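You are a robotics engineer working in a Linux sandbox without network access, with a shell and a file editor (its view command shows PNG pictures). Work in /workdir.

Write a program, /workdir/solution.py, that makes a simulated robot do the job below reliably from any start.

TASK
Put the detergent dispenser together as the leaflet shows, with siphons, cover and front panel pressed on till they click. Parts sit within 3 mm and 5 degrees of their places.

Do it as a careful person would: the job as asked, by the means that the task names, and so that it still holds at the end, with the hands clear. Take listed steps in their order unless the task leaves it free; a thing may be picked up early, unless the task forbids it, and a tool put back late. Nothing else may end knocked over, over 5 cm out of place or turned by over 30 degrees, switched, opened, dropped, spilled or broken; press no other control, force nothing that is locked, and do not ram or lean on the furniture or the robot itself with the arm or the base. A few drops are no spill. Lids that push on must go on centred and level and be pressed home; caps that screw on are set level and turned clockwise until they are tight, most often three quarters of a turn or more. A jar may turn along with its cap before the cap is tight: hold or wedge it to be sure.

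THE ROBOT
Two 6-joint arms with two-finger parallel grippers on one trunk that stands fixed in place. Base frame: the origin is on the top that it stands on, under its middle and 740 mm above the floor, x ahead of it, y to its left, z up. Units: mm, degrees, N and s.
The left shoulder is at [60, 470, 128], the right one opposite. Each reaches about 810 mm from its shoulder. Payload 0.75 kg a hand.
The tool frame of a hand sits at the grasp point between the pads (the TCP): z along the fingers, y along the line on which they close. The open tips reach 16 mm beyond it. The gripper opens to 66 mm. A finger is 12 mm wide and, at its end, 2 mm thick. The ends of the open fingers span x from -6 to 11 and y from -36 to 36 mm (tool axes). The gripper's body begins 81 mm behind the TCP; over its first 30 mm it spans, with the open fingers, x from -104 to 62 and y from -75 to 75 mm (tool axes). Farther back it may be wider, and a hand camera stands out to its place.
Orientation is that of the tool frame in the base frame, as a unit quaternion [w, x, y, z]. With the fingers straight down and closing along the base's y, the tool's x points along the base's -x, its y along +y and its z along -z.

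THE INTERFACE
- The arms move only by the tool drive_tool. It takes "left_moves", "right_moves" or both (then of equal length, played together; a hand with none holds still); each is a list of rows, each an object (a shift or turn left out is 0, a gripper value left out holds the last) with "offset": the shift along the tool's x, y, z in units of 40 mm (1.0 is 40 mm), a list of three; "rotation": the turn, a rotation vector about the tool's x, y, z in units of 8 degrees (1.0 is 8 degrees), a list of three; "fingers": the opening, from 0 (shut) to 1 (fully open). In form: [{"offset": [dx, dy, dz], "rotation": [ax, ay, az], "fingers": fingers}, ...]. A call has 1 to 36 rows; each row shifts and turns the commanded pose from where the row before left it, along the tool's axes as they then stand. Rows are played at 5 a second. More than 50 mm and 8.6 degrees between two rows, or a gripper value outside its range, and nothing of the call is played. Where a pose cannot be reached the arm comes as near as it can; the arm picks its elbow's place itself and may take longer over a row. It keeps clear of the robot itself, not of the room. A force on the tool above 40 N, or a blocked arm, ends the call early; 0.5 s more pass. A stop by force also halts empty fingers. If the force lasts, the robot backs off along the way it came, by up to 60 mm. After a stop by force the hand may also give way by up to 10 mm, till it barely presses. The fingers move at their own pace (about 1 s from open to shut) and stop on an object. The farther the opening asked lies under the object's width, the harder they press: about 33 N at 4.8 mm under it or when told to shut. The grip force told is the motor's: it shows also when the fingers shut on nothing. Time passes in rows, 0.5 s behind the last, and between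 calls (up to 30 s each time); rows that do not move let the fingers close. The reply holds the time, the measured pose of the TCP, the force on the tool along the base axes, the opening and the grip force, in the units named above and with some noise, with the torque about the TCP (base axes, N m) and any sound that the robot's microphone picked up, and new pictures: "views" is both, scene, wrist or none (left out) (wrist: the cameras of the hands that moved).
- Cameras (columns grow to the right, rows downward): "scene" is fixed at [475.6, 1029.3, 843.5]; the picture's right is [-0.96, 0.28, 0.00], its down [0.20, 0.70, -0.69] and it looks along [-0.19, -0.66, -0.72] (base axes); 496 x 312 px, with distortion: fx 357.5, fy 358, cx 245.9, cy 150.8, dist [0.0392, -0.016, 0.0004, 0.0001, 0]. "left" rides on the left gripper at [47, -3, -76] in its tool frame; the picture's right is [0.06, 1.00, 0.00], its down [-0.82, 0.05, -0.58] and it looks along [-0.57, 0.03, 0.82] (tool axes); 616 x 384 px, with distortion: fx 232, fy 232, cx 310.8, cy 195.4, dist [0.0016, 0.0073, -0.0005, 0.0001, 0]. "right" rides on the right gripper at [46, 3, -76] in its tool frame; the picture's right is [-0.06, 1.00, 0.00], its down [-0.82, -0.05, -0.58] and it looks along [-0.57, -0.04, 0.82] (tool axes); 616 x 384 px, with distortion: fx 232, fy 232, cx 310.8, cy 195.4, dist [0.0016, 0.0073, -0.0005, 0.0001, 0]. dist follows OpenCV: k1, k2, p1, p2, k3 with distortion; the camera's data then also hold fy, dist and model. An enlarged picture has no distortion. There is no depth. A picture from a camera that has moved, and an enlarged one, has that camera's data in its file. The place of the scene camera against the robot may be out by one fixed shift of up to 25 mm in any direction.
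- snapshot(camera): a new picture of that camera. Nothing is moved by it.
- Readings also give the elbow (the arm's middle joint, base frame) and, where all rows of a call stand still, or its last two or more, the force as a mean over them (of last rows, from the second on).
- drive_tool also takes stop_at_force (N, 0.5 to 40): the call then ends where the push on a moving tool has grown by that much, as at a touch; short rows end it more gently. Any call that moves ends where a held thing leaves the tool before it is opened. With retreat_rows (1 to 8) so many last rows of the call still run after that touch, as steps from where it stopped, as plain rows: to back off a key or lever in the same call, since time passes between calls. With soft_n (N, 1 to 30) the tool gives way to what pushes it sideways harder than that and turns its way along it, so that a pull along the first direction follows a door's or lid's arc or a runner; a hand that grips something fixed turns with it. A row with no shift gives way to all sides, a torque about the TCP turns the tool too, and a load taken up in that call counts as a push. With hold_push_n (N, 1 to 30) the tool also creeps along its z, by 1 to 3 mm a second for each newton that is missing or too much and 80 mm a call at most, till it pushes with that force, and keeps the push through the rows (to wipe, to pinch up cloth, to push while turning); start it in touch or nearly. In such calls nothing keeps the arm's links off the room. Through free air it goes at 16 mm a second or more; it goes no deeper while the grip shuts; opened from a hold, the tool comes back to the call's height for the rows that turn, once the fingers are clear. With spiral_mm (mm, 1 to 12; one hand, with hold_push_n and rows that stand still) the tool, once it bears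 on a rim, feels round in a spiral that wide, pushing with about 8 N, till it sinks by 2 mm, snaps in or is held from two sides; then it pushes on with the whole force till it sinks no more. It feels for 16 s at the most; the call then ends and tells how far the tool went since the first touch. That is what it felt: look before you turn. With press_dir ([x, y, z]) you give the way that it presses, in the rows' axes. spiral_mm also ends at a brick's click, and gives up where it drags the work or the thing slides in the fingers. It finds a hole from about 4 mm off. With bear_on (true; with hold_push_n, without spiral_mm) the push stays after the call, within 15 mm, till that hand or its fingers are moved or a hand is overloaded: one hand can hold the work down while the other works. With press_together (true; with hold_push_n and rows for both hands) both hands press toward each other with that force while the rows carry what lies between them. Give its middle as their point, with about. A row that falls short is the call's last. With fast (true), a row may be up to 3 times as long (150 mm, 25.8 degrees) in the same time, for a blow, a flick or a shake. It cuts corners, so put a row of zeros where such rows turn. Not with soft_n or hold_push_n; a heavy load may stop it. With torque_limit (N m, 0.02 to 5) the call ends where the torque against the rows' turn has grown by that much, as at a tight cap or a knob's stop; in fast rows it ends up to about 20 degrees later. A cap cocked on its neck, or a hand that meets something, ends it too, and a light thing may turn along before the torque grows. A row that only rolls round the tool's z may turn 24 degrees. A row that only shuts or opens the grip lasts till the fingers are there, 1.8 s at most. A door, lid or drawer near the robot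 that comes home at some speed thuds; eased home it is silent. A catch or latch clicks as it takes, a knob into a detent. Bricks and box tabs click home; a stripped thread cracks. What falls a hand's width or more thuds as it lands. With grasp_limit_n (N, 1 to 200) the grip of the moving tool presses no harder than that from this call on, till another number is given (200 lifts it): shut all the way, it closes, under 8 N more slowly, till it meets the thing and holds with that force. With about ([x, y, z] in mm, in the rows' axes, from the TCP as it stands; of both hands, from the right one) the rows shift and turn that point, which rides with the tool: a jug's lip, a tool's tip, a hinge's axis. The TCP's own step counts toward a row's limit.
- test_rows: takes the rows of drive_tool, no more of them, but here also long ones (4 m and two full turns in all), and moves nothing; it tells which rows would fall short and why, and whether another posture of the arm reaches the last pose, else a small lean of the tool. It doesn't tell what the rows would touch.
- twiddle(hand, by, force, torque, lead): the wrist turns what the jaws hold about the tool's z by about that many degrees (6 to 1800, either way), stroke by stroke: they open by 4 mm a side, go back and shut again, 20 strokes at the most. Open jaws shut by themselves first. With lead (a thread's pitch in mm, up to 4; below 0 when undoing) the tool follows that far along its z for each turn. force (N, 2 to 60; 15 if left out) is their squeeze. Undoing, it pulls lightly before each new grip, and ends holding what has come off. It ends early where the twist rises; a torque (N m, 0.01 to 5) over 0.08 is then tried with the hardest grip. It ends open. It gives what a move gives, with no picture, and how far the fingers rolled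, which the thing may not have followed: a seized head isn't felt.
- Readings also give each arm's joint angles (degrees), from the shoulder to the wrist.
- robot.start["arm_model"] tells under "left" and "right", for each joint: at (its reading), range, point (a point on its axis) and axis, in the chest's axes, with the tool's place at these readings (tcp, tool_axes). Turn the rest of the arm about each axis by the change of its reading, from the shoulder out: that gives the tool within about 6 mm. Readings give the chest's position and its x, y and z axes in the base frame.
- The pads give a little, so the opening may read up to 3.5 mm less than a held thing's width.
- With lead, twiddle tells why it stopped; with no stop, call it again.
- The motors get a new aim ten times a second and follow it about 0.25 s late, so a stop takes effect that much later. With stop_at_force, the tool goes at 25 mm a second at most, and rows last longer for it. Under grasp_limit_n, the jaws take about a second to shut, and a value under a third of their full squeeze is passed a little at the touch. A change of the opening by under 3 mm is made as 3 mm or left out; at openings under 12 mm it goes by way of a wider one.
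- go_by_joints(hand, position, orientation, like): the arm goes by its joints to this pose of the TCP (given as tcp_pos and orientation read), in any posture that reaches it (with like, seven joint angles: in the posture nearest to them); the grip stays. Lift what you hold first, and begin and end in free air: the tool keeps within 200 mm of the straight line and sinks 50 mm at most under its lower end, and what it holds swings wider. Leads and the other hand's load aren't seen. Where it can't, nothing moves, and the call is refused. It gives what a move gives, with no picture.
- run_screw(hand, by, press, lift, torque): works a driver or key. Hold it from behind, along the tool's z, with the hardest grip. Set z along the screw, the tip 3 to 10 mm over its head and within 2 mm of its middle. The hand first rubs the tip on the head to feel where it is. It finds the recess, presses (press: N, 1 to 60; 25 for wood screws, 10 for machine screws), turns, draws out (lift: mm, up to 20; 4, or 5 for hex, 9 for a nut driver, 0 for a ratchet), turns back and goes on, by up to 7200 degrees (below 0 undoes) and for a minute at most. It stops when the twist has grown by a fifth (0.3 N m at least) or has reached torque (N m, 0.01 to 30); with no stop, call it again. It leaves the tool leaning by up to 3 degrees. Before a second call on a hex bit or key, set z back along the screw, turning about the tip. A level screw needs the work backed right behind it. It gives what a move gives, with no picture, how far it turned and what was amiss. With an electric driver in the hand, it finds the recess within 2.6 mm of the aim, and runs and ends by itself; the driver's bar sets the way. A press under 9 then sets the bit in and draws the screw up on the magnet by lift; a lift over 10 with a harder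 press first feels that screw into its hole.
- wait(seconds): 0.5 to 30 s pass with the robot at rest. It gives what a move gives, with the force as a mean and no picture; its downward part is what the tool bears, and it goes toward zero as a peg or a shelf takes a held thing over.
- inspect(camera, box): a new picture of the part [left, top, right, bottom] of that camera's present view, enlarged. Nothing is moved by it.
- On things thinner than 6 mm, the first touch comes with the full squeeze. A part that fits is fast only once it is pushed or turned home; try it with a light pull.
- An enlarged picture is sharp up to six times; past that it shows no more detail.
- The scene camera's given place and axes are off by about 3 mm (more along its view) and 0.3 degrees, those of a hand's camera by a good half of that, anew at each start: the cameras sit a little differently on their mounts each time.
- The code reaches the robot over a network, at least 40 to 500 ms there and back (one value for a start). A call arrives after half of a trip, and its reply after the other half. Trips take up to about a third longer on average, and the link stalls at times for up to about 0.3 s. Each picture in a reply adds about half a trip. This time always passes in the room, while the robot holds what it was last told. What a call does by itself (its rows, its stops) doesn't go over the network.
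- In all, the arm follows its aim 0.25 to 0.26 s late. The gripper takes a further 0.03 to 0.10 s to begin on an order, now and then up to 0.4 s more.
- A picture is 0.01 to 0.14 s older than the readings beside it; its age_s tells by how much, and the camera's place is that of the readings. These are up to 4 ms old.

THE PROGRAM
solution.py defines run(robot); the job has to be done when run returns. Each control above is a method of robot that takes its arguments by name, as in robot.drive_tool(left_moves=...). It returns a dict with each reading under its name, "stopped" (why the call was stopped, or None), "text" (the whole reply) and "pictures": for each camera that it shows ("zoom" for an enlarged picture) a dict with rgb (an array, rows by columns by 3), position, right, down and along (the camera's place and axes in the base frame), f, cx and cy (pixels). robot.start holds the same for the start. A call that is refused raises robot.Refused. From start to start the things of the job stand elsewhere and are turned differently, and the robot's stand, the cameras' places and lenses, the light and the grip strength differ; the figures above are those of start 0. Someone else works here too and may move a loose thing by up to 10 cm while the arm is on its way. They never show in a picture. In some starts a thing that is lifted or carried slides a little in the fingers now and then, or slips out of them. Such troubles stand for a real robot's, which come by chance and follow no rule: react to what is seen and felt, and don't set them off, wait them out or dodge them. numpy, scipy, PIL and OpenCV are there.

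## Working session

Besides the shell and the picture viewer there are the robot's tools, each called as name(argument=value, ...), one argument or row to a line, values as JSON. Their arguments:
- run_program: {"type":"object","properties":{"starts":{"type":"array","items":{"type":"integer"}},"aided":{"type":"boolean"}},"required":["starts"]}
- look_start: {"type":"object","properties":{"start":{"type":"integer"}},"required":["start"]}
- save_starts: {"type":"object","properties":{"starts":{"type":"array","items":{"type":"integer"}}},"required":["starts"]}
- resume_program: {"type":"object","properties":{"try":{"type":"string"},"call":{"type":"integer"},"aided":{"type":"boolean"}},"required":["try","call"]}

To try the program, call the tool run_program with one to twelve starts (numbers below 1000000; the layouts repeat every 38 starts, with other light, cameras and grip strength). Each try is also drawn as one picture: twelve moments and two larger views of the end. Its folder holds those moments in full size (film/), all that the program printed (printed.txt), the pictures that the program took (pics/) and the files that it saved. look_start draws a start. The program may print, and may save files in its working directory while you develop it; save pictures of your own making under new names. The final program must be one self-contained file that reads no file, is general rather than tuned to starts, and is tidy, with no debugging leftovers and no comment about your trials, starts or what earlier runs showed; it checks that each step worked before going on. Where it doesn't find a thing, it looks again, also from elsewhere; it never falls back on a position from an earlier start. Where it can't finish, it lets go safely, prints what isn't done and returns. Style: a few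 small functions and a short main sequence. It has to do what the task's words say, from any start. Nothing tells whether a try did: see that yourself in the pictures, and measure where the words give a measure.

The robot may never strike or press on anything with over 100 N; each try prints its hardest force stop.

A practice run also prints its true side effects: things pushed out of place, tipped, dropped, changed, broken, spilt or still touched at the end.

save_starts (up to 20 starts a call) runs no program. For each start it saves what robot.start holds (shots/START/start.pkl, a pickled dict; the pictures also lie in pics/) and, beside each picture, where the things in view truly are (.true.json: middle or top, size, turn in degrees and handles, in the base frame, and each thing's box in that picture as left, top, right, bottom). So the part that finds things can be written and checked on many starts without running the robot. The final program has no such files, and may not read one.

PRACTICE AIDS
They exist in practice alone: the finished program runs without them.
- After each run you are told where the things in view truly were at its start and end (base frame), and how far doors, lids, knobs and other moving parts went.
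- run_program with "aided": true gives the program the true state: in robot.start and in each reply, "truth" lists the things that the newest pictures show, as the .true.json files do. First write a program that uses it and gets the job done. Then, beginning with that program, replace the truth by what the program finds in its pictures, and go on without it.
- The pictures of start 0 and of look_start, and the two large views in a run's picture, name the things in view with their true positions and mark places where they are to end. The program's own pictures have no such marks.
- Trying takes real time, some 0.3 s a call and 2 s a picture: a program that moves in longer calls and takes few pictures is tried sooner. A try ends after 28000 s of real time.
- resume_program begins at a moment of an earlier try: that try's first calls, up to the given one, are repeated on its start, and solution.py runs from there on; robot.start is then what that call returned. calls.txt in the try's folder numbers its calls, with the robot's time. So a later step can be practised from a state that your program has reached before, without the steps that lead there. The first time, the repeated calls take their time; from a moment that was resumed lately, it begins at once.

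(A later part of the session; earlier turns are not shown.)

```bash
cd /workdir && cat src/e_plan.py src/f_see.py
```

```text
# ---------------------------------------------------------------- planning

CELL, ORIGIN, CELLS = 1.5, np.array([-640.0, -620.0]), (760, 900)
HOVER = 50.0  # how far back from a grip the hand stops to look


@functools.cache
def finger_points(opening):
    """Points round both fingers, denser toward the tips."""
    points = []
    for z in (16, 12, 8, 3, -3, -10, -18, -26, -34, -42, -50):
        half, inside, outside = (np.interp(-z, -FINGER[:, 0], FINGER[:, k]) for k in (1, 2, 3))
        for x, y in itertools.product(np.linspace(-half, half, int(half / 2.6) + 2), (inside, outside)):
            points += [(x, y + opening / 2, z), (x, -y - opening / 2, z)]
    return np.array(points)


class Terrain:
    """A map of the heights of everything that stands about."""

    def __init__(self, things, arm):
        x, y = np.meshgrid(*(ORIGIN[k] + CELL * np.arange(CELLS[1 - k]) for k in (0, 1)))
        heights = np.clip((y - 135) * 1.4, 0, 290) * (np.abs(x) < 290)  # the leaflet leans away behind the board
        trunk = apply(arm.base, -SHOULDERS["left"])
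        for (a, b, _), radius, top in ((trunk, 45, 900), (trunk, 95, 40), (arm.base[:3, 3], 75, 260), (arm.base[:3, 3], 160, 40)):
            heights = np.maximum(heights, top * (np.hypot(x - a, y - b) < radius))
        for shape, T in things:
            points = apply(T, shape.cloud(1.4))
            np.maximum.at(heights, self.cells(points), points[:, 2])
        self.near, self.wide = (cv2.dilate(heights, cv2.getStructuringElement(cv2.MORPH_ELLIPSE, (n, n))) for n in (3, 15))

    @staticmethod
    def cells(points):
        return tuple(np.clip(np.rint((points[..., k] - ORIGIN[k]) / CELL), 0, CELLS[1 - k] - 1).astype(int) for k in (1, 0))

    def gap(self, poses, points, wide=True):
        """For each pose, the least height of these points over the map."""
        gaps = [np.zeros(0)]
        for k in range(0, len(poses), 500):
            p = points @ poses[k:k + 500, :3, :3].transpose(0, 2, 1) + poses[k:k + 500, None, :3, 3]
            gaps.append((p[..., 2] - (self.wide if wide else self.near)[self.cells(p)]).min(1))
        return np.concatenate(gaps)

    def grip_costs(self, arm, part, places):
        """How awkward each grip is with the part at each of these places; inf where it can't be done."""
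        tools = np.asarray(places)[:, None] @ part.grips
        back = tools @ shift(0, 0, -HOVER)
        freedom = np.min([arm.freedom(T) for T in (tools, back, shift(0, 0, 75) @ tools)], axis=0)
        costs = np.where((freedom > 2) & (tools[..., 2, 2] < -0.45), 8 / np.maximum(freedom, 2), np.inf)
        costs += 2 * (1 + tools[..., 2, 2]) + 3 * np.abs(tools[..., 2, 1]) + norm(tools[..., :2, 3] - arm.base[:2, 3], axis=-1) / 400
        body = np.min([self.gap(T[np.isfinite(costs)], HAND.cloud(16)) for T in (tools, back)], axis=0)
        costs[np.isfinite(costs)] += np.where(body > 4, 8 / np.maximum(body, 4), np.inf)
        for opening in np.unique(part.openings):
            chosen = np.isfinite(costs) & (part.openings == opening)
            points = np.vstack([finger_points(opening), finger_points(opening - 8)[:40]])
            tips = np.min([self.gap(tools[chosen] @ shift(0, 0, -d), points, wide=False) for d in (0, 12, 28)], axis=0)
            costs[chosen] += np.where(tips > 0.3, 0.5 * (self.gap(tools[chosen], points) < 0.3), np.inf)
        return costs + part.costs / 2 + part.failures

    def spots(self, part, rests):
        """Free places on the board where the part can be put down in one of these ways."""
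        rng = np.random.default_rng(0)
        turns = np.array([part.resting(turn("z", a) @ rest @ shift(*-part.middle)) for rest in rests for a in range(0, 360, 15)])
        places = turns[rng.integers(len(turns), size=8000)]
        places[:, :2, 3] += rng.uniform((-330, -150), (330, 100), (8000, 2))
        core = (0.7 * part.shape.corners + 0.3 * part.middle) @ places[:, :3, :3].transpose(0, 2, 1) + places[:, None, :3, 3]
        places = places[(np.abs(core[..., :2] - (0, -25)) < (342, 142)).all((1, 2))]
        return places[self.gap(places, part.shape.cloud(10)) > -0.2][:60000 // len(part.grips)]

    def plan(self, arm, part):
        """The next move: which grip to take, where to put the part, and whether that is its goal.

        A part that can't go straight in is first turned or stood up at free spots."""
        raises = np.repeat([0, part.drop], len(part.turns))
        places = np.array([shift(0, 0, h) @ part.goal @ S for h, S in zip(raises, part.turns * 2)])
        costs = self.grip_costs(arm, part, places) + (raises[:, None] > 0)
        now = self.grip_costs(arm, part, [part.pose])[0]
        if (now + costs).min() > 12:
            spots = self.spots(part, part.rests)
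            detour = sum(norm(spots[:, :2, 3] - T[:2, 3], axis=1) for T in (part.pose, part.goal))[:, None] / 1000
            there, to_go = self.grip_costs(arm, part, spots) + detour, costs.min(0)
            for _ in range(3):
                via = there + (there + to_go).min(1, keepdims=True, initial=np.inf) + 3
                to_go = np.minimum(to_go, via.min(0, initial=np.inf))
            places, costs = np.vstack([places, spots]), np.vstack([costs, via])
        place, grip = np.unravel_index(np.argmin(now + costs), costs.shape)
        if not np.isfinite(now[grip] + costs[place, grip]):
            raise Trouble(f"the {part.name} lies where it can't be gripped")
        return grip, places[place], place < len(raises)

    def route(self, arm, target, load, floor):
        """Joint angles that lead to the target: straight up, across above the floor and straight down, as low as is clear.

        Where the trunk is in the way, the arm draws in for the crossing. None if there is no such way."""
        points = np.vstack([HAND.cloud(16), finger_points(round(arm.width))[::3], load])
        ends, best = np.array([arm.tool, target]), (-np.inf, None)
        for drawn_in, lifts in itertools.product((0, 2), sorted(itertools.product((0, 25, 50, 80, 120, 170), repeat=2), key=sum)):
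            up, down = (np.array([shift(0, 0, h) @ T for h in np.linspace(0, lift, lift // 15 + 1)]) for T, lift in zip(ends, lifts))
            if best[0] < (10 if drawn_in else 22) and arm.freedom(np.vstack([up[1:], down])).min() >= 0:
                up, down = arm.joints(up), arm.joints(down[::-1])
                across = [up[-1], *[np.r_[q[0], -18, 120, 0, 78, q[5]] for q in (up[-1], down[0])[:drawn_in]], down[0]]
                tools = np.array([arm.base @ forward(q + arm.zero) for a, b in zip(across, across[1:])
                                  for q in np.linspace(a, b, int(np.abs(a - b).max() / 2.5) + 2)])
                gaps = self.gap(tools, points)
                gap = min(gaps[np.argmax(gaps > -300) * (drawn_in > 0):].min(), max(10, (points @ tools[:, 2, :3].T + tools[:, 2, 3]).min() - floor))
                if gap > best[0]:
                    best = gap, [*up[1:], *across[1:], *down[1:]]
        return best[1] if best[0] > 3 else None

    def viewpoints(self, arm, point, distance):
        """Tool poses from which the camera sees the point past the fingers, the most convenient first."""
        aims = [turn("z", 90) @ DOWN @ turn("y", off) @ shift(*-arm.mount[:3, 3]) for off in (7, 15, 24)]
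        leans = [(0, 0)] + [(lean, way) for lean in (12, 24, 36, 48) for way in range(0, 360, 45)]
        tools = np.array([shift(*point) @ turn("z", way) @ turn("x", lean) @ turn("z", spin - way) @ shift(0, 0, distance) @ aim
                          for lean, way in leans for spin in range(0, 360, 45) for aim in aims])
        tools = tools[(arm.freedom(tools) > 6) & (self.gap(tools, np.vstack([HAND.cloud(16), finger_points(FULLY_OPEN)])) > 35)]
        steepness = unit((tools @ arm.mount)[:, :3, 3] - point)[:, 2]
        return tools[np.argsort(np.degrees(np.arccos(steepness.clip(0, 1))) + 0.1 * np.abs(arm.joints(tools) - arm.q).sum(1))]


# ---------------------------------------------------------------- seeing

LOOSE, FIRM = np.array([5, 5, 3, 3, 3, 4.0]), np.array([2, 2, 2, 1.5, 1.5, 1.5])  # how far a part may be off
GRIPPED = np.array([4, 1.1, 4, 1.2, 7, 1.2])  # the same between the fingers, in the tool's axes


def finger_hulls(arm):
    """The corners of the convex pieces of an arm's fingers, a little generous."""
    return [apply(arm.tool, [(x * (half + 2), side * (arm.width / 2 + y), z + 1) for z, half, inside, outside in FINGER[k:k + 2]
                             for x in (1, -1) for y in (inside - 0.7, outside + 1.5)]) for k in range(3) for side in (1, -1)]


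def colour_mask(view, colour, balance=True):
    """The pixels of a colour; the board serves as a grey card."""
    rgb, grey = cv2.GaussianBlur(view.rgb, (0, 0), 0.8), np.full(3, 90.0)
    px = view.project([(x, y, DECK) for x in range(-340, 341, 8) for y in range(-170, 121, 8) if abs(x) > 110 or y < -125])
    if balance and view.shows(px).sum() > 60:
        grey = np.percentile(view.read(rgb, px[view.shows(px)][None])[0], 35, axis=0) + 1
    hue, saturation, value = cv2.split(cv2.cvtColor(np.clip(rgb * (grey.mean() / grey), 0, 255).astype(np.uint8), cv2.COLOR_RGB2HSV))
    if colour == "pale":
        mask = (saturation < 45) & (value > 1.3 * grey.mean() + 8)
    else:
        bands = {"yellow": [(16, 34, 160), (20, 34, 115)][:1 + balance], "teal": [(70, 96, 80)], "blue": [(98, 122, 95)]}[colour]
        mask = np.any([(hue >= low) & (hue <= high) & (saturation > least) & (value > 25) for low, high, least in bands], axis=0)
    return mask.astype(np.uint8) * view.free


def outline_in(view, points):
    return cv2.convexHull(view.project(points).astype(np.float32))


def centroid(polygon):
    m = cv2.moments(polygon)
    return np.array([m["m10"], m["m01"]]) / m["m00"] if m["m00"] > 0 else polygon[0, 0]


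def blobs(mask, least=25):
    """The convex outlines of a mask's patches."""
    contours = cv2.findContours(mask, cv2.RETR_EXTERNAL, cv2.CHAIN_APPROX_SIMPLE)[0]
    return [cv2.convexHull(c).astype(np.float32) for c in contours if cv2.contourArea(c) > least]


def tray_guesses(view):
    """Where the tray would be if a blue and a yellow patch were its labels, the likeliest first."""
    def labels(colour):
        flat = [view.at_height(blob[:, 0], FLOOR)[:, :2].astype(np.float32) for blob in blobs(colour_mask(view, colour, balance=False))]
        sizes = [norm(np.log((np.sort(cv2.minAreaRect(p)[1]) + 1) / (16, 56))) for p in flat]
        return [(size, centroid(p[:, None])) for size, p in zip(sizes, flat) if size < 0.8]
    pairs = [(s + t + 3 * abs(np.log(norm(b - a) / 90 + 1e-3)), a, b) for s, a in labels("blue") for t, b in labels("yellow")]
    return [shift(*(a + b) / 2, 0) @ turn("z", heading(b - a) - 90) @ shift(-46, 0, 0)
            for odd, a, b in sorted(pairs, key=lambda pair: pair[0])[:3] if odd < 2]


def patches(view, colour, known):
    """The patches of a colour on and round the board, apart from the tray and these known parts: for each its
    convex outline, and which of its corners are cut off by something."""
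    clear = view.free.copy()
    labels = [rectangle(16, 76, y - 10, y + 10, FLOOR) for y in (-45, 45)]
    for points in [apply(p.pose, p.shape.hull) for p in known if p.colour == colour] + ([TRAY.corners] if colour == "pale" else labels):
        cv2.fillConvexPoly(clear, outline_in(view, points).astype(np.int32), 0)
    mask = cv2.morphologyEx(colour_mask(view, colour) & clear, cv2.MORPH_OPEN, np.ones((3, 3), np.uint8))
    for part in known:
        cv2.fillConvexPoly(clear, outline_in(view, apply(part.pose, part.shape.hull)).astype(np.int32), 0)
    clear, table = cv2.erode(clear, np.ones((7, 7), np.uint8)), outline_in(view, [(x, y, DECK) for x in (-520, 520) for y in (-300, 150)])
    return [(blob, clear[tuple(blob[:, 0, ::-1].T.astype(int))] == 0) for blob in blobs(mask)
            if cv2.pointPolygonTest(table, centroid(blob).tolist(), False) > 0]


def part_guesses(view, blob, cut, part):
    """Poses in which the part would have about this outline: the two likeliest for each way in which it may lie."""
    rng, angles = np.random.default_rng(0), np.radians(np.arange(0, 360, 10))
    ways = np.array([np.cos(angles), np.sin(angles)])
    outline, whole = (blob[:, 0] @ ways).max(0), ~cut[(blob[:, 0] @ ways).argmax(0)]
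    if whole.sum() < 14:
        return []
    tilts = Rotation.from_rotvec(rng.normal(size=(9000, 3)) * (1, 1, 0) * rng.choice((0, 4, 25), (9000, 1)), degrees=True)
    kinds = rng.integers(len(part.lies), size=9000)
    lies = np.array(part.lies)[kinds, :3, :3]
    axes = (Rotation.from_euler("z", rng.uniform(0, 360, 9000), degrees=True) * tilts).as_matrix() @ lies
    corners = (part.shape.hull - part.middle) @ axes.transpose(0, 2, 1)
    lifts = rng.choice((0, 0, 0, 5, 12, 25, 45), 9000)
    places = view.at_height(np.tile(centroid(blob), (9000, 1)), (DECK + lifts - corners[..., 2].min(1))[:, None])
    for _ in range(3):
        gaps = outline - (view.project(places[:, None] + corners) @ ways).max(1)
        places = view.at_height(view.project(places) + gaps[:, whole] @ np.linalg.pinv(ways[:, whole]), places[:, 2:])
    misfit = np.sqrt((np.where(whole, gaps, gaps.clip(0)) ** 2).mean(1))
    misfit = misfit * norm(places - view.camera[:3, 3], axis=1) / view.f + tilts.magnitude() * 2 + lifts / 25
    chosen, order = [], np.argsort(misfit)
    order = order[misfit[order] < 2 + 0.04 * np.ptp(part.shape.corners)]
    for kind in range(len(part.lies)):
        enough = len(chosen) + 2
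        for k in order[kinds[order] == kind][:100]:
            T = pose(places[k], axes[k]) @ shift(*-part.middle)
            if len(chosen) < enough and not any(part.alike(T, other) for other in chosen):
                chosen.append(T)
    return chosen


def fit_part(views, part, guess, spread, others, loose=False, starts=200):
    """Fits a part about its own middle; spread is given in the axes of the work frame or as a 6 x 6 factor.

    A loose part is drawn onto the board or table as far as the pictures leave its height open."""
    middle = shift(*part.middle)
    fit = Fit(views, [(part.shape, inv(middle))], guess @ middle, spread, others, starts)
    points = apply(fit.pose @ inv(middle), part.shape.cloud(4) if part.shape.tube is None else part.shape.hull)
    fit.afloat = (points[:, 2] - DECK * BOARD.contains(points * (1, 1, 0) + Z)).min()
    if loose and abs(fit.afloat) < 8:
        pull = fit.covariance[:, 2] / (fit.covariance[2, 2] + (0.08 + np.ptp(points, axis=0).max() / 700) ** 2)
        fit.pose = nudged(fit.pose, -fit.afloat * pull)
    fit.pose, fit.score = fit.pose @ inv(middle), fit.match - 1.2 / np.sqrt(fit.seen + 1)
    return fit


def stray_edges(view, part, T, others):
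    """The length of the sharp edges inside a part's outline that nothing known explains, as a share of its own."""
    T = fit_part([view], part, T, FIRM, others, starts=20).pose
    inside = cv2.fillConvexPoly(np.zeros_like(view.free), outline_in(view, apply(T, part.shape.hull)).astype(np.int32), 1) & view.free
    for corners in part.shape.ornaments:
        if not part.shape.hides(apply(inv(T), view.camera[:3, 3]), corners).any():
            cv2.fillConvexPoly(inside, outline_in(view, apply(T, corners)).astype(np.int32), 0)
    own = view.visible_edges(part.shape, T, [], 9999)[0]
    scale = view.f / norm(apply(T, part.middle) - view.camera[:3, 3])
    for px in view.project(np.vstack([own] + [view.visible_edges(*other, [(part.shape, T)], 9999)[0] for other in others])):
        cv2.circle(inside, px.round().astype(int), int(2 + 1.3 * scale), 0, -1)
    edges = cv2.Canny(cv2.GaussianBlur(view.planes[..., 0] * 0.75, (0, 0), 1).astype(np.uint8), 20, 45) > 0
    return (edges & inside).sum() / (max(2, 1.5 * scale) * (len(own) + 1))


def recognise(parts, views, newest):
    """Gives the missing parts their poses where a guess from the newest views holds in two or more views.

    Returns the points at which a part seems to lie that only one view shows."""
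    known, missing, found = [p for p in parts if p.pose is not None], [p for p in parts if p.pose is None], []
    others, strictness = FIXED + [(p.shape, p.pose) for p in known], (12 / max(12, len(views))) ** 2
    for part in missing:
        guesses = [T for T in [part.last_seen] if T is not None] + [shift(0, 0, h) @ part.goal for h in (0, 15, 30) if part.moved]
        for view in newest:
            guesses += [T for patch in patches(view, part.colour, known) for T in part_guesses(view, *patch, part)]
        for T in guesses:
            showing = [view for view in views if view.shows(view.project(apply(T, part.shape.cloud(10)))).mean() > 0.6][-4:]
            fit = fit_part(showing, part, T, np.array([7, 7, 7, 6, 6, 4.0]), others, loose=True, starts=40)
            if fit.score > 0.3 and fit.afloat > -8:
                stray = np.mean([stray_edges(view, part, fit.pose, others) for view in showing]) - part.shape.clutter
                odd = min(0.1, abs(fit.afloat) / 80) + part.oddness(fit.pose) - 0.08 * (T is part.last_seen)
                found.append((fit.score - strictness * max(0, stray) - odd, part, fit.pose, len(showing)))
    found = sorted([f for f in found if f[0] > 0.28], key=lambda f: -f[0])
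    for _, part, T, count in found:
        inside = apply(T, part.shape.cloud(10))
        clash = max(p.shape.contains(apply(inv(p.pose), inside), 6 if p.colour == part.colour else -1).mean() if p.pose is not None else 0 for p in parts)
        if part.pose is None and count > 1 and clash < 0.3:
            part.pose, part.sure = T, part.shape.tube is None
    return [apply(T, part.middle) for _, part, T, count in found if part.pose is None and count == 1]


def bore_contrast(view, part, z):
    """How sharply the brightness steps round the ring where a tube's end face would have its bore."""
    angles, radii = np.meshgrid(np.radians(np.arange(0, 360, 6)), np.arange(3.5, 6.6, 0.3))
    face = np.stack([radii * np.cos(angles), radii * np.sin(angles), z + 0 * radii], -1)
    grey = np.log(view.read(view.planes[..., 0], view.project(apply(part.pose, face))))
    return np.median(np.ptp(grey, axis=0))


def spread_about(point, T, spread):
    """A spread given in the frame T, as a factor about a point in the axes of the work frame."""
    factor = np.kron(np.eye(2), T[:3, :3]) @ np.diag(spread)
    factor[:3] += np.cross(np.radians(factor[3:].T), point - T[:3, 3]).T
    return factor


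class Sight:
    """What is known of the scene, and the ways of looking at it."""

    def __init__(self, robot):
        self.arm, self.observer, self.parts = Arm(robot, "left"), Arm(robot, "right"), leaflet()
        self.carried, self.grip, self.hold = None, 0, np.eye(4)

    def things(self, but=None):
        return FIXED + [(p.shape, p.pose) for p in self.parts if p is not but and p.pose is not None and p is not self.carried]

    def terrain(self, but=None):
        return Terrain(self.things(but), self.arm)

    def travel(self, *targets):
        """Takes the hand to the first of these poses to which there is a clear way."""
        load = np.zeros((0, 3)) if self.carried is None else apply(self.hold, self.carried.shape.cloud(10))
        floor, terrain = 85 if any(part.pose is None for part in self.parts) else 45, self.terrain()
        path = next(filter(None, (terrain.route(self.arm, target, load, floor) for target in targets[:30])), None)
        if path is None:
            raise Trouble("there is no clear way for the hand")
        if not self.arm.follow(path):
            raise Trouble("the arm was stopped on its way")

    def view(self, arm, points=None, margin=10):
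        picture = arm.picture(points, margin)
        blind = finger_hulls(arm)
        if arm is self.observer and norm(self.arm.tool[:2, 3]) < 250:
            blind += finger_hulls(self.arm) + list(apply(self.arm.tool, HAND.corners).reshape(-1, 8, 3))
        return View(picture, arm.camera(), blind)

    def locate(self, arm, views, starts=200):
        """Corrects the arm's own place and its views by the tray and board, if they show; returns whether they did."""
        camera, H = arm.camera(), arm.sway()
        others = [(p.shape, self.arm.tool @ self.hold if p is self.carried else p.pose) for p in self.parts if p.pose is not None]
        fit = Fit(views, [(shape, inv(camera)) for shape in (TRAY, BOARD)], camera,
                  np.linalg.cholesky(H @ arm.doubt @ H.T), others, starts)
        if fit.seen < 100 or fit.match < 0.38:
            return False
        arm.learn(camera @ inv(fit.pose) @ camera, fit.covariance / fit.match ** 4)
        for view in views:
            view.camera = arm.camera()
        return True

    def find_tray(self):
        """Looks over the table until the tray is found; from then on the arms work in the tray's frame."""
        arm = self.arm
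        for bearing, height in ((-45, 400), (-10, 400), (-80, 400), (-45, 330), (25, 400), (-28, 330), (-62, 330)):
            camera = shift(*SHOULDERS["left"][:2], height) @ turn("z", bearing) @ shift(245, 0, 0) @ turn("y", -10) @ DOWN
            arm.follow([arm.joints(camera @ shift(*-arm.mount[:3, 3]))])
            view, base = self.view(arm), arm.base
            for tray in tray_guesses(view):
                arm.base = inv(tray) @ base
                view.camera = arm.camera()
                if self.locate(arm, [view]):
                    arm.doubt = arm.doubt + np.diag([40, 40, 0, 0, 0, 8] + [0] * 6) ** 2 + UNSURE
                    return arm.learn(arm.camera(), np.diag([1.5, 1.5, 1, 0.25, 0.25, 0.15]) ** 2)
            arm.base = base
        raise Trouble("the tray was not found")

    def post_observer(self):
        """Sets the right hand's camera where it sees the tray from the side."""
        arm = self.observer
        arm.base = self.arm.base @ shift(*SHOULDERS["right"] - SHOULDERS["left"])
        for x, y, z in ((390, 290, 400), (420, 250, 370), (370, 270, 380), (500, 120, 330)):
            tool = shift(x, y, z) @ turn("z", heading((-x, -y))) @ turn("y", -38) @ DOWN @ shift(*-arm.mount[:3, 3])
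            if arm.freedom(tool) > 0:
                arm.follow([arm.joints(shift(0, 0, max(0, 360 - arm.tool[2, 3])) @ arm.tool), arm.joints(tool)])
                if self.locate(arm, [self.view(arm, TRAY.corners, 70)], starts=300):
                    return
        raise Trouble("the right hand's camera does not find the tray")

    def visit(self, tools, merits):
        """Takes the camera to the best of these viewpoints; returns whether it knows its place there."""
        arm = self.arm
        arm.grip(FULLY_OPEN)
        self.travel(*tools[np.argsort(-merits)])
        views = [self.view(arm)]
        if self.locate(arm, views):
            return True
        arm.doubt = arm.doubt + UNSURE
        return self.locate(arm, views, starts=300)

    def look_over(self, middle, reach, views):
        """Adds a view that shows as much as it can of a square area, from a side that is new."""
        arm, ticks = self.arm, np.linspace(-reach, reach, 15)
        area = np.array([(middle[0] + x, middle[1] + y, 2 * DECK) for x in ticks for y in ticks])
        tools, here = self.terrain().viewpoints(arm, area.mean(0), 250 + reach), View(arm.lens, arm.camera(), finger_hulls(arm))
        earlier = np.array([view.shows(view.project(area)) for view in views]).reshape(-1, len(area))
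        worth, ways = 0.5 ** earlier.sum(0), unit((tools @ arm.mount)[:, :3, 3] - area.mean(0))
        apart = [norm((ways - unit(view.camera[:3, 3] - area.mean(0))) * (1, 0.4, 1), axis=1)
                 for view, shown in zip(views, earlier) if shown.mean() > 0.4]
        seen = np.array([here.shows(here.project(apply(arm.tool @ inv(T), area))) for T in tools]) @ worth / worth.sum()
        new = np.min(apart + [np.full(len(tools), 0.35)], axis=0)
        if self.visit(tools, seen + new - 0.8 * (1 - ways[:, 2]) - np.linspace(0, 0.1, len(tools))):
            views.append(self.view(arm, area, 15))

    def search(self, wanted, *points):
        """Looks for the parts whose place is unknown, round these points and all over, till the wanted one is found."""
        board = [((230, -15), 140), ((-215, -15), 130), ((-350, -15), 110)]
        areas, views = [(p, 90) for p in points] + board, []
        further = [((0, -15), 140)] + board + [((x, -200), 140) for x in (0, 280, -280)] + board
        while areas and len(views) < 36 and any(p.pose is None for p in self.parts):
            area, count = areas.pop(0), len(views)
            for _ in range(2):
                self.look_over(*area, views)
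            hints = recognise(self.parts, views, views[count:])
            if hints and area[1] > 90:
                areas.insert(0, (hints[0], 90))
            if not areas and wanted.pose is None and further:
                areas = [further.pop(0)]
```

```bash
cd /workdir && cat src/g_do.py src/z_main.py
```

```text
# ---------------------------------------------------------------- handling

class Worker(Sight):
    """Moves the parts with the left hand while the right hand's camera watches."""

    def centred(self, hold):
        """The nearest hold in which the fingers lie flat on the part and have it in their middle."""
        grip = self.carried.grips[self.grip]
        return nudged(np.eye(4), between(np.eye(4), hold @ grip) * (1, 0, 1, 0, 1, 0)) @ inv(grip)

    def measure(self, part, spread, *alternatives):
        """Looks at a part and corrects where it is; returns the hand camera's picture of it."""
        arm, carried = self.arm, part is self.carried
        corners = apply(arm.tool @ self.hold if carried else part.pose, part.shape.corners)
        at_tray, views = np.all(np.abs(corners.mean(0)[:2]) < (110, 130)), []
        for eye in (arm, self.observer)[:1 + int(at_tray)]:
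            views.append(self.view(eye, np.vstack([corners, TRAY.corners]) if at_tray else None, 20))
            self.locate(eye, views[-1:])
            if not at_tray or np.ptp(corners, axis=0).max() < 80:
                views[-1] = self.view(eye, corners, 25)
        guess = arm.tool @ self.centred(self.hold) if carried else part.pose
        spread = spread_about(apply(guess, part.middle), arm.tool @ shift(0, 0, 10), spread) if carried else spread
        loose, others = not (carried or at_tray), self.things(but=part)
        fit = max((fit_part(views, part, T, spread, others, loose) for T in (guess, *alternatives)), key=lambda fit: fit.score)
        if fit.score < (0.1 if carried else 0.25):
            raise Trouble(f"the {part.name} isn't where it was expected")
        part.pose, self.hold = fit.pose, inv(arm.tool) @ fit.pose
        return views[0]

    def tell_ends(self, part):
        """Looks at the ends of a siphon to find the open one."""
        contrasts = {0: 0.14, 35: 0.14}
        for z in contrasts:
            end, outward = apply(part.pose, (0, 0, z)), part.pose[:3, 2] * (1 if z else -1)
            if outward[2] > -0.5:
                tools = self.terrain().viewpoints(self.arm, end, 220)
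                facing = unit((tools @ self.arm.mount)[:, :3, 3] - end) @ unit(outward + 0.9 * Z)
                self.visit(tools, facing - np.linspace(0, 0.04, len(tools)))
                contrasts[z] = bore_contrast(self.measure(part, LOOSE), part, z)
        part.pose, part.sure = part.pose @ part.twin if contrasts[35] > contrasts[0] else part.pose, True

    def pick(self, part, grip):
        """Takes hold of a part; false if a close look shows that it lies otherwise than planned."""
        arm, expected = self.arm, part.pose
        arm.grip(FULLY_OPEN)
        self.travel(expected @ part.grips[grip] @ shift(0, 0, -HOVER))
        self.measure(part, LOOSE, *part.look_alikes(expected))
        if not part.alike(expected, part.pose):
            return False
        tool, shallow = part.pose @ part.grips[grip], part.costs[grip] > 0
        arm.grip(part.openings[grip])
        arm.follow([arm.joints(tool @ shift(0, 0, -22))])
        arm.settle(tool @ shift(0, 0, -22), 1.5)
        left = arm.glide(tool @ shift(0, 0, 4 * shallow), tool[:3, 2], 8, 4 if shallow else 8)
        if left > 10:
            raise Trouble(f"the fingers met something before the {part.name}")
        if left > 1.5:
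            arm.follow([arm.joints(arm.tool @ shift(0, 0, -0.7))], 0)
        arm.grip(0)
        if not max(0.5, part.widths[grip] - 4) < arm.width < part.widths[grip] + 2.5:
            raise Trouble(f"the fingers missed the {part.name}")
        self.carried, self.grip, arm.holding, part.moved, part.clicked = part, grip, True, True, False
        self.hold = self.centred(inv(arm.tool) @ part.pose)
        return True

    def let_go(self, wider=14):
        """Opens the fingers a little and draws them back."""
        arm = self.arm
        if self.carried:
            self.carried.pose = arm.tool @ self.hold
        self.carried, arm.holding = None, False
        arm.grip(arm.width + wider)
        back = np.array([arm.tool @ shift(0, 0, -d) for d in (4, 10, 20, 35, HOVER)])
        arm.follow(arm.joints(back[:1 + np.cumprod(arm.freedom(back[1:]) > 0).sum()]))

    def put_down(self, part, place, look=True):
        self.travel(shift(0, 0, 30) @ place @ inv(self.hold))
        if look:
            self.measure(part, GRIPPED)
        self.arm.settle(shift(0, 0, 12) @ place @ inv(self.hold), 2)
        self.arm.glide(shift(0, 0, -8) @ place @ inv(self.hold), -Z, 8)

    def line_up(self, part, place, aside):
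        """Brings the held part to this pose in free air, looking at it twice."""
        self.travel(shift(0, 0, 6) @ place @ inv(self.hold))
        for T, within in ((place, 1.2), (aside @ place, 0.7)):
            self.measure(part, GRIPPED)
            self.arm.settle(T @ inv(self.hold), within)

    def enter(self, part, mouth, skew):
        """Lowers the held part into the mouth of its place and sets it straight there; returns whether it then is."""
        arm, hold = self.arm, self.hold
        if arm.glide(mouth @ skew @ inv(hold), -Z) > 2:
            return False
        for _ in range(2):
            arm.follow([arm.joints(mouth @ inv(hold))])
        self.measure(part, GRIPPED)
        straight, self.hold = part.in_line(part.pose), hold
        return straight

    def insert(self, part, place):
        """Lowers the held part into its place; where it catches, it is lifted and lined up anew."""
        arm = self.arm
        raised = place[2, 3] - part.goal[2, 3]
        entry, *mouths = (shift(0, 0, level - raised) @ place for level in part.levels)
        skew = max((turn("z", a) for a in part.skews), key=lambda S: min(5, arm.freedom(entry @ S @ inv(self.hold))))
        for misses in range(7):
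            aside, clicks = shift(*0.25 * misses * np.array([np.cos(2.4 * misses), np.sin(2.4 * misses), 0])), arm.clicks
            self.line_up(part, entry @ skew, aside)
            if all(self.enter(part, aside @ mouth, skew) for mouth in mouths):
                home = aside @ place @ inv(self.hold)
                left = arm.glide(shift(0, 0, -4) @ home, -Z) - 4
                if part.push and left < 6 and arm.clicks == clicks:
                    left = arm.glide(shift(0, 0, -8) @ home, -Z, STRONGEST + min(misses, 3) * 2, 1.5) - 8
                part.clicked = arm.clicks > clicks
                if part.clicked or (left + raised < 6 + part.drop and (not part.push or misses > 1)):
                    return
        raise Trouble(f"the {part.name} does not go in")

    def press(self, part):
        """Presses the part home with the shut fingertips."""
        arm, clicks = self.arm, self.arm.clicks
        tools = np.array([shift(*apply(part.pose, part.push)) @ turn("z", a) @ DOWN @ shift(0, 0, -16) for a in range(0, 360, 90)])
        tool = tools[np.argmin(np.abs(arm.joints(tools) - arm.q).sum(1) + 999 * (arm.freedom(tools) < 3))]
        self.travel(shift(0, 0, 15) @ tool)
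        arm.grip(0)
        arm.settle(shift(0, 0, 8) @ tool, 1.2)
        arm.glide(shift(0, 0, -14) @ tool, -Z, STRONGEST + 5, 3)
        part.clicked |= arm.clicks > clicks
        self.let_go(0)
        self.check(part)

    def check(self, part, *alternatives):
        """Looks where a part has come to rest."""
        self.arm.grip(FULLY_OPEN)
        self.measure(part, FIRM if alternatives else LOOSE, *alternatives)

    def move(self, part):
        """Brings the part one step nearer to its place."""
        if not part.sure:
            self.tell_ends(part)
        grip, place, final = self.terrain(part).plan(self.arm, part)
        part.failures[grip] += 0.4
        if self.pick(part, grip):
            (self.insert if final else self.put_down)(part, place)
            self.let_go(part.openings[grip] - part.widths[grip] + 1)
            self.check(part, *[shift(0, 0, part.goal[2, 3] - place[2, 3]) @ place] * int(final))

    def recover(self):
        """Frees the hand, putting down what it still holds, and forgets where the loose parts were."""
        arm, part = self.arm, self.carried
        with contextlib.suppress(Trouble):
            if arm.holding:
                terrain, now = self.terrain(), arm.tool @ self.hold
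                spots = terrain.spots(part, [pose((0, 0, 0), now[:3, :3])])
                tools = spots @ inv(self.hold)
                good = (arm.freedom(shift(0, 0, 30) @ tools) > 3) & (terrain.gap(tools, HAND.cloud(16)) > 4) & (terrain.gap(tools, finger_points(FULLY_OPEN)) > -6)
                costs = np.abs(arm.joints(tools[good]) - arm.q).sum(1) + 0.5 * norm(spots[good, :2, 3] - (np.sign(now[0, 3]) * 210, -50), axis=1)
                if good.any():
                    self.put_down(part, spots[good][np.argmin(costs)], look=False)
        with contextlib.suppress(Trouble):
            if self.carried or arm.tool[2, 3] < 105:
                self.let_go()
        for loose in self.parts:
            if not loose.done and loose.pose is not None:
                loose.pose, loose.last_seen = None, loose.pose

    def install(self, part):
        """Gets a part into its place and checks it there; returns whether it is."""
        last_seen = []
        for _ in range(16):
            try:
                if part.pose is None:
                    self.search(part, *last_seen)
                if part.pose is None:
                    return False
                if not part.in_line(part.pose) or part.miss(part.pose)[2] > (4 if part.push else 2.3):
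                    self.move(part)
                elif part.push and not part.clicked:
                    self.press(part)
                else:
                    part.done = True
                    return True
            except (Trouble, ValueError) as trouble:
                print(f"{part.name}: {trouble}; looking again")
                last_seen = [self.arm.tool[:3, 3]]
                self.recover()
        return False

    def withdraw(self):
        """Takes the hand up and away from the work."""
        with contextlib.suppress(Trouble):
            self.arm.grip(FULLY_OPEN)
            self.travel(*self.terrain().viewpoints(self.arm, np.array([0, -15, RIM]), 300))


def run(robot):
    worker = Worker(robot)
    parts = worker.parts
    try:
        worker.find_tray()
        worker.search(parts[0])
        worker.post_observer()
        for part in parts:
            if part.seat:
                part.goal = shift(*apply(part.seat.pose, (0, 0, 20))[:2], part.goal[2, 3])
            if not worker.install(part):
                break
    except (Trouble, ValueError, robot.Refused) as trouble:
        print(trouble)
        worker.recover()
    worker.withdraw()
    left = [part.name for part in parts if not part.done]
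    print("Not done: " + ", ".join(left) if left else "The dispenser is put together.")
```

```bash
cd /workdir && ls dev runs/026_start234 | head -120; cat dev/lg.py; cat dev/build.py; cat dev/hooks.py 2>/dev/null | head -150
```

```text
dev:
__pycache__
bench.pkl
bench.py
bench0.py
bshow.py
build.py
bundle.pkl
bundle.py
cams.pkl
crop.py
e1.py
e2.py
e3.py
e4.py
ed.py
fshow.py
hooks.py
kin.py
lg.py
load.py
m.png
m2.png
mdl.py
mg.py
mock.py
mont.py
mv.py
over.py
rtest.py
so.py
sr.py
t1.py
t10.py
t11.py
t12.py
t13.py
t14.py
t15.py
t16.py
t17.py
t18.py
t19.py
t2.py
t20.py
t21.py
t22.py
t23.py
t24.py
t25.py
t26.py
t27.py
t28.py
t29.py
t3.py
t30.py
t31.py
t32.py
t33.py
t34.py
t4.py
t5.py
t6.py
t7.py
t8.py
t9.py
tab.py
tab.txt
tab2.py
x0.py
x1.py
x2.py

runs/026_start234:
calls.txt
film
film.png
fits.pkl
log.txt
pics
printed.txt
rec.pkl
solution.py
v0002_locate_0.jpg
v0016_search_0.jpg
v0016_search_1.jpg
v0016_search_2.jpg
v0016_search_3.jpg
v0019_locate_0.jpg
v0023_fit_0.jpg
v0033_fit_0.jpg
v0033_fit_1.jpg
v0038_fit_0.jpg
v0038_fit_1.jpg
v0045_fit_0.jpg
v0045_fit_1.jpg
v0064_fit_0.jpg
v0064_fit_1.jpg
v0067_fit_0.jpg
v0078_fit_0.jpg
v0078_fit_1.jpg
v0082_fit_0.jpg
v0082_fit_1.jpg
v0094_fit_0.jpg
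v0094_fit_1.jpg
v0113_fit_0.jpg
v0113_fit_1.jpg
v0116_fit_0.jpg
v0128_fit_0.jpg
v0128_fit_1.jpg
v0133_fit_0.jpg
v0133_fit_1.jpg
v0163_fit_0.jpg
v0163_fit_1.jpg
v0167_fit_0.jpg
v0179_fit_0.jpg
v0179_fit_1.jpg
v0184_fit_0.jpg
v0184_fit_1.jpg
v0222_fit_0.jpg
import sys,re
a=sys.argv;lo,hi=(int(a[3]),int(a[4])) if len(a)>4 else (0,9999);pat=a[5] if len(a)>5 else a[3] if len(a)==4 else r'PLAN|fit|glided|grip 0|TROUBLE|TEXT|STOPPED|RESULT|FAILED|bore|PUSHED|Error'
for l in open('/workdir/runs/%s_start%s/log.txt'%(a[1],a[2])):
    if l[:4].strip().isdigit() and lo<=int(l[:4])<=hi and re.search(pat,l):
        l=re.sub(r'^ *(\d+) +\d+s',r'\1',l.rstrip());l=re.sub(r' sd .*| latmax \S+|array|long |liquid |front ','',l);l=re.sub(r' +',' ',l).replace('[ ','[').replace(' ]',']').replace('. ',' ').replace('.]',']').replace('-0 ','0 ')
        print(l[:190])
import sys,glob
s=''.join(open(f).read() for f in sorted(glob.glob('/workdir/src/[a-z]_*.py')))
if len(sys.argv)>1: s+=f"\n\nexec(open('/workdir/dev/hooks.py').read())\n"+(f"exec(open('/workdir/dev/{sys.argv[1]}.py').read())\n" if sys.argv[1]!='dev' else '')
open('/workdir/solution.py','w').write(s);compile(s,'s','exec');print(len(s.splitlines()),'lines')
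import pickle,time,sys,traceback,copy
np.set_printoptions(precision=2,suppress=True,linewidth=200)
LOG=open('log.txt','w');REC=[];T0=time.time();CALLS=[0];TRUTH={}
def say(*a): print('%4d %3.0fs'%(CALLS[0],time.time()-T0),*a,file=LOG,flush=True)
def ptxt(T): return '%s %s'%(T[:3,3].round(1),Rotation.from_matrix(T[:3,:3]).as_euler('ZYX',degrees=True).round(1))
def wrap(cls,name,after=None,before=None):
    f=getattr(cls,name) if not isinstance(cls,dict) else cls[name]
    def g(*a,**k):
        if before: before(*a,**k)
        r=f(*a,**k)
        if after: after(r,*a,**k)
        return r
    if isinstance(cls,dict): cls[name]=g
    else: setattr(cls,name,g)
class Spy:
    def __init__(s,rb): s.rb=rb;s.start=rb.start;s.Refused=rb.Refused
    def __getattr__(s,n):
        def g(**k):
            r=getattr(s.rb,n)(**k);CALLS[0]+=1
            if r.get('stopped'): say('STOPPED',r['stopped'][:150])
            tail=r['text'].split('chest axes')[-1].split('\n')[1:] if n!='inspect' else []
            tail=[t for t in tail if not t.startswith(('stops so far','stopped','truth'))]
            if tail: say('TEXT',' | '.join(tail)[:250])
            for t in r.get('truth') or []: TRUTH[t['name']]=t
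            return r
        return g
def shot(views,placed,tag):
    ims=[]
    for v in views:
        im=v.rgb[...,::-1].copy();im[v.free==0]=(im[v.free==0]*0.75+np.array([50,0,25])).astype(np.uint8)
        for i,(s,T) in enumerate(placed):
            p,t,*b=v.visible_edges(s,T,placed[:i]+placed[i+1:],450)
            for x,y in np.rint(v.project(p)).astype(int):
                if 0<=y<im.shape[0] and 0<=x<im.shape[1]: im[y,x]=(0,0,255) if i==0 else (255,0,255)
        cv2.putText(im,'%d %s'%(CALLS[0],tag),(3,14),0,.45,(0,255,0),1);ims.append(im)
    for k,im in enumerate(ims): cv2.imwrite('v%04d_%s_%d.jpg'%(CALLS[0],tag.split()[0],k),im,[1,92])
_loc=Sight.locate
def locate(self,arm,views,starts=200):
    c=arm.camera();q=arm.q.copy();ok=_loc(self,arm,views,starts);f=LASTFIT[0]
    say('locate',arm.hand[0],ok*'' or ('' if ok else 'FAILED'),'m%.2f n%d'%(f.match,f.seen),between(c,arm.camera()).round(1))
    for v in views: VIEWS[v.idx]['camera']=v.camera
    if ok: REC.append(('cam',arm.hand,q,arm.camera(),f.covariance,arm.mount))
    if not ok or starts>200 or CALLS[0]<4: shot(views,self.things(),'locate %.2f'%f.match)
    return ok
Sight.locate=locate
LASTFIT=[None];FITS=[];SHAPES=[TRAY,BOARD,DIVIDER,BAFFLE,INSERT,SIPHON,COVER,PANEL]
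wrap(Fit,'__init__',lambda r,s,*a,**k:LASTFIT.__setitem__(0,s))
def after_fit(f,views,part,guess,spread,others,*a,**k):
    if sys._getframe(2).f_code.co_name in('recognise','stray_edges'): return
    say(' fit',part.name,'m%.2f n%d'%(f.match,f.seen),ptxt(f.pose),'step',between(guess,f.pose).round(1),'err',terr(part,f.pose),'sd %.2f %.2f'%(f.doubt[:3].max(),f.doubt[3:].max()))
    FITS.append((CALLS[0],part.name,[v.idx for v in views],guess,spread,[([x.boxes is s.boxes for x in SHAPES].index(True),T) for s,T in others],dict(k,**dict(zip(['loose'],a))),f.pose,f.match,truthW(None,NAMES.get(part.name,part.name))))
    shot(views,[(part.shape,f.pose)]+list(others),'fit %s %.2f'%(part.name,f.match))
wrap(globals(),'fit_part',after_fit)
def terr(part,T):
    t=truthW(None,NAMES.get(part.name,part.name));p=apply(T,part.shape.corners)
    return '' if t is None else (apply(T,part.middle)-t[0]).round(1)
def after_rec(r,parts,views,newest):
    say('  recognise hints',np.round(r),[p.name for p in parts if p.pose is None])
    SCANS.extend(newest)
    for v in newest: VIEWS[v.idx]['survey']=True
SCANS=[]
wrap(globals(),'recognise',after_rec)
NAMES={'cover':'insert cover'}
def after_search(r,self,*a):
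    for p in self.parts:
        if not p.done:
            t=truthW(self.arm,NAMES.get(p.name,p.name))
            say('FOUND',p.name,'--' if p.pose is None else '%s mid %s'%(ptxt(p.pose),apply(p.pose,p.middle).round(1)),'truth',t)
    shot(SCANS,[(p.shape,p.pose) for p in self.parts if p.pose is not None],'search');SCANS.clear();dump()
wrap(Sight,'search',after_search)
def after_view(v,s,arm,*a,**k):
    v.idx=len(VIEWS);VIEWS.append(dict(jpg=cv2.imencode('.png',v.rgb)[1],f=v.f,cx=v.centre[0],cy=v.centre[1],camera=v.camera,free=np.packbits(v.free),call=CALLS[0],hand=arm.hand,width=arm.width,mount=arm.mount,survey=False))
wrap(Sight,'view',after_view)
def dump(): pickle.dump((REC,VIEWS),open('rec.pkl','wb'));pickle.dump(FITS,open('fits.pkl','wb'))
VIEWS=[]
wrap(Arm,'settle',lambda r,s,T,*a,**k:say('  settled',between(T,s.tool)))
GL=[None,0]
def after_glide(r,s,T,w,*a,**k):
    tr=[m for m in REC[GL[1]:] if m[0]=='move']
    def lat(m):
        d=(m[6]-T)[:3,3];return d-(d@w)*w
    say('  glided left %.1f'%r,'off',between(T,s.tool).round(1),'w%.1f'%s.width,'latmax %.1f'%max([norm(lat(m)) for m in tr]+[0]),' '.join('%.1f:%.0f'%((T-m[6])[:3,3]@w,-m[5]@w) for m in tr[-7:]))
wrap(Arm,'glide',after_glide,lambda s,*a,**k:GL.__setitem__(slice(0,2),[s.tool,len(REC)]))
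def truthW(arm,name):
    t=TRUTH.get(name)
    return None if t is None else (apply(pose((0,-25,0))@inv(pose(TRUTH['grey work board']['centre'][:2]+[0])@turn('z',TRUTH['grey work board']['yaw'])),t['centre']).round(1),t['yaw'],t['tilt'],t['foot_top_z'])
wrap(Arm,'grip',lambda r,s,o:o or say('  grip',o,'->',s.width))
def after_follow(r,s,path,*a,**k): REC.append(('move',CALLS[0],s.hand,np.array(path[-1]),s.q.copy(),s.force.copy(),s.tool,s.width,s.aim.copy()))
wrap(Arm,'follow',after_follow)
wrap(Terrain,'plan',lambda r,s,arm,part,*a,**k:say('PLAN',part.name,'grip',r[0],ptxt(part.pose@part.grips[r[0]]),'to',ptxt(r[1]),r[2],'q',arm.joints(part.pose@part.grips[r[0]]).round(0),arm.joints(r[1]@part.grips[r[0]]).round(0)))
wrap(Worker,'install',lambda r,s,p:say('RESULT',p.name,r,'' if p.pose is None else p.miss(p.pose),p.clicked,truthW(s.arm,NAMES.get(p.name,p.name))))
wrap(Worker,'enter',lambda r,*a:r or say('  PUSHED: not entered'))
wrap(globals(),'bore_contrast',lambda r,v,p,z:say('  bore',z,'%.3f'%r))
wrap(Trouble,'__init__',lambda r,s,*a:say('TROUBLE',*a))
def guarded(f):
    def g(robot):
        try: f(Spy(robot))
        except Exception: say(traceback.format_exc());print(traceback.format_exc()[-600:])
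        finally:
            dump();say('end',__import__('resource').getrusage(0).ru_maxrss//1024,'MB')
    return g
if 'run' in globals(): run=guarded(run)
```

```bash
cd /workdir && cat runs/026_start234/printed.txt | cut -c1-220 | sed -n 1,400p | grep -n -E "softener|FOUND|looking|PLAN|pick" | head -120
```

```text
1:softener insert: the softener insert does not go in; looking again
2:softener insert: the softener insert isn't where it was expected; looking again
4:softener insert: the hand does not get to where it is sent; looking again
5:softener insert: the softener insert lies where it can't be gripped; looking again
6:softener insert: the softener insert lies where it can't be gripped; looking again
7:softener insert: the softener insert lies where it can't be gripped; looking again
8:softener insert: the softener insert lies where it can't be gripped; looking again
9:softener insert: the softener insert lies where it can't be gripped; looking again
10:softener insert: the softener insert lies where it can't be gripped; looking again
11:softener insert: the softener insert lies where it can't be gripped; looking again
12:softener insert: the softener insert lies where it can't be gripped; looking again
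13:softener insert: the softener insert lies where it can't be gripped; looking again
14:softener insert: the softener insert lies where it can't be gripped; looking again
15:softener insert: the softener insert lies where it can't be gripped; looking again
16:Not done: softener insert, bleach siphon, softener siphon, cover, front panel
```

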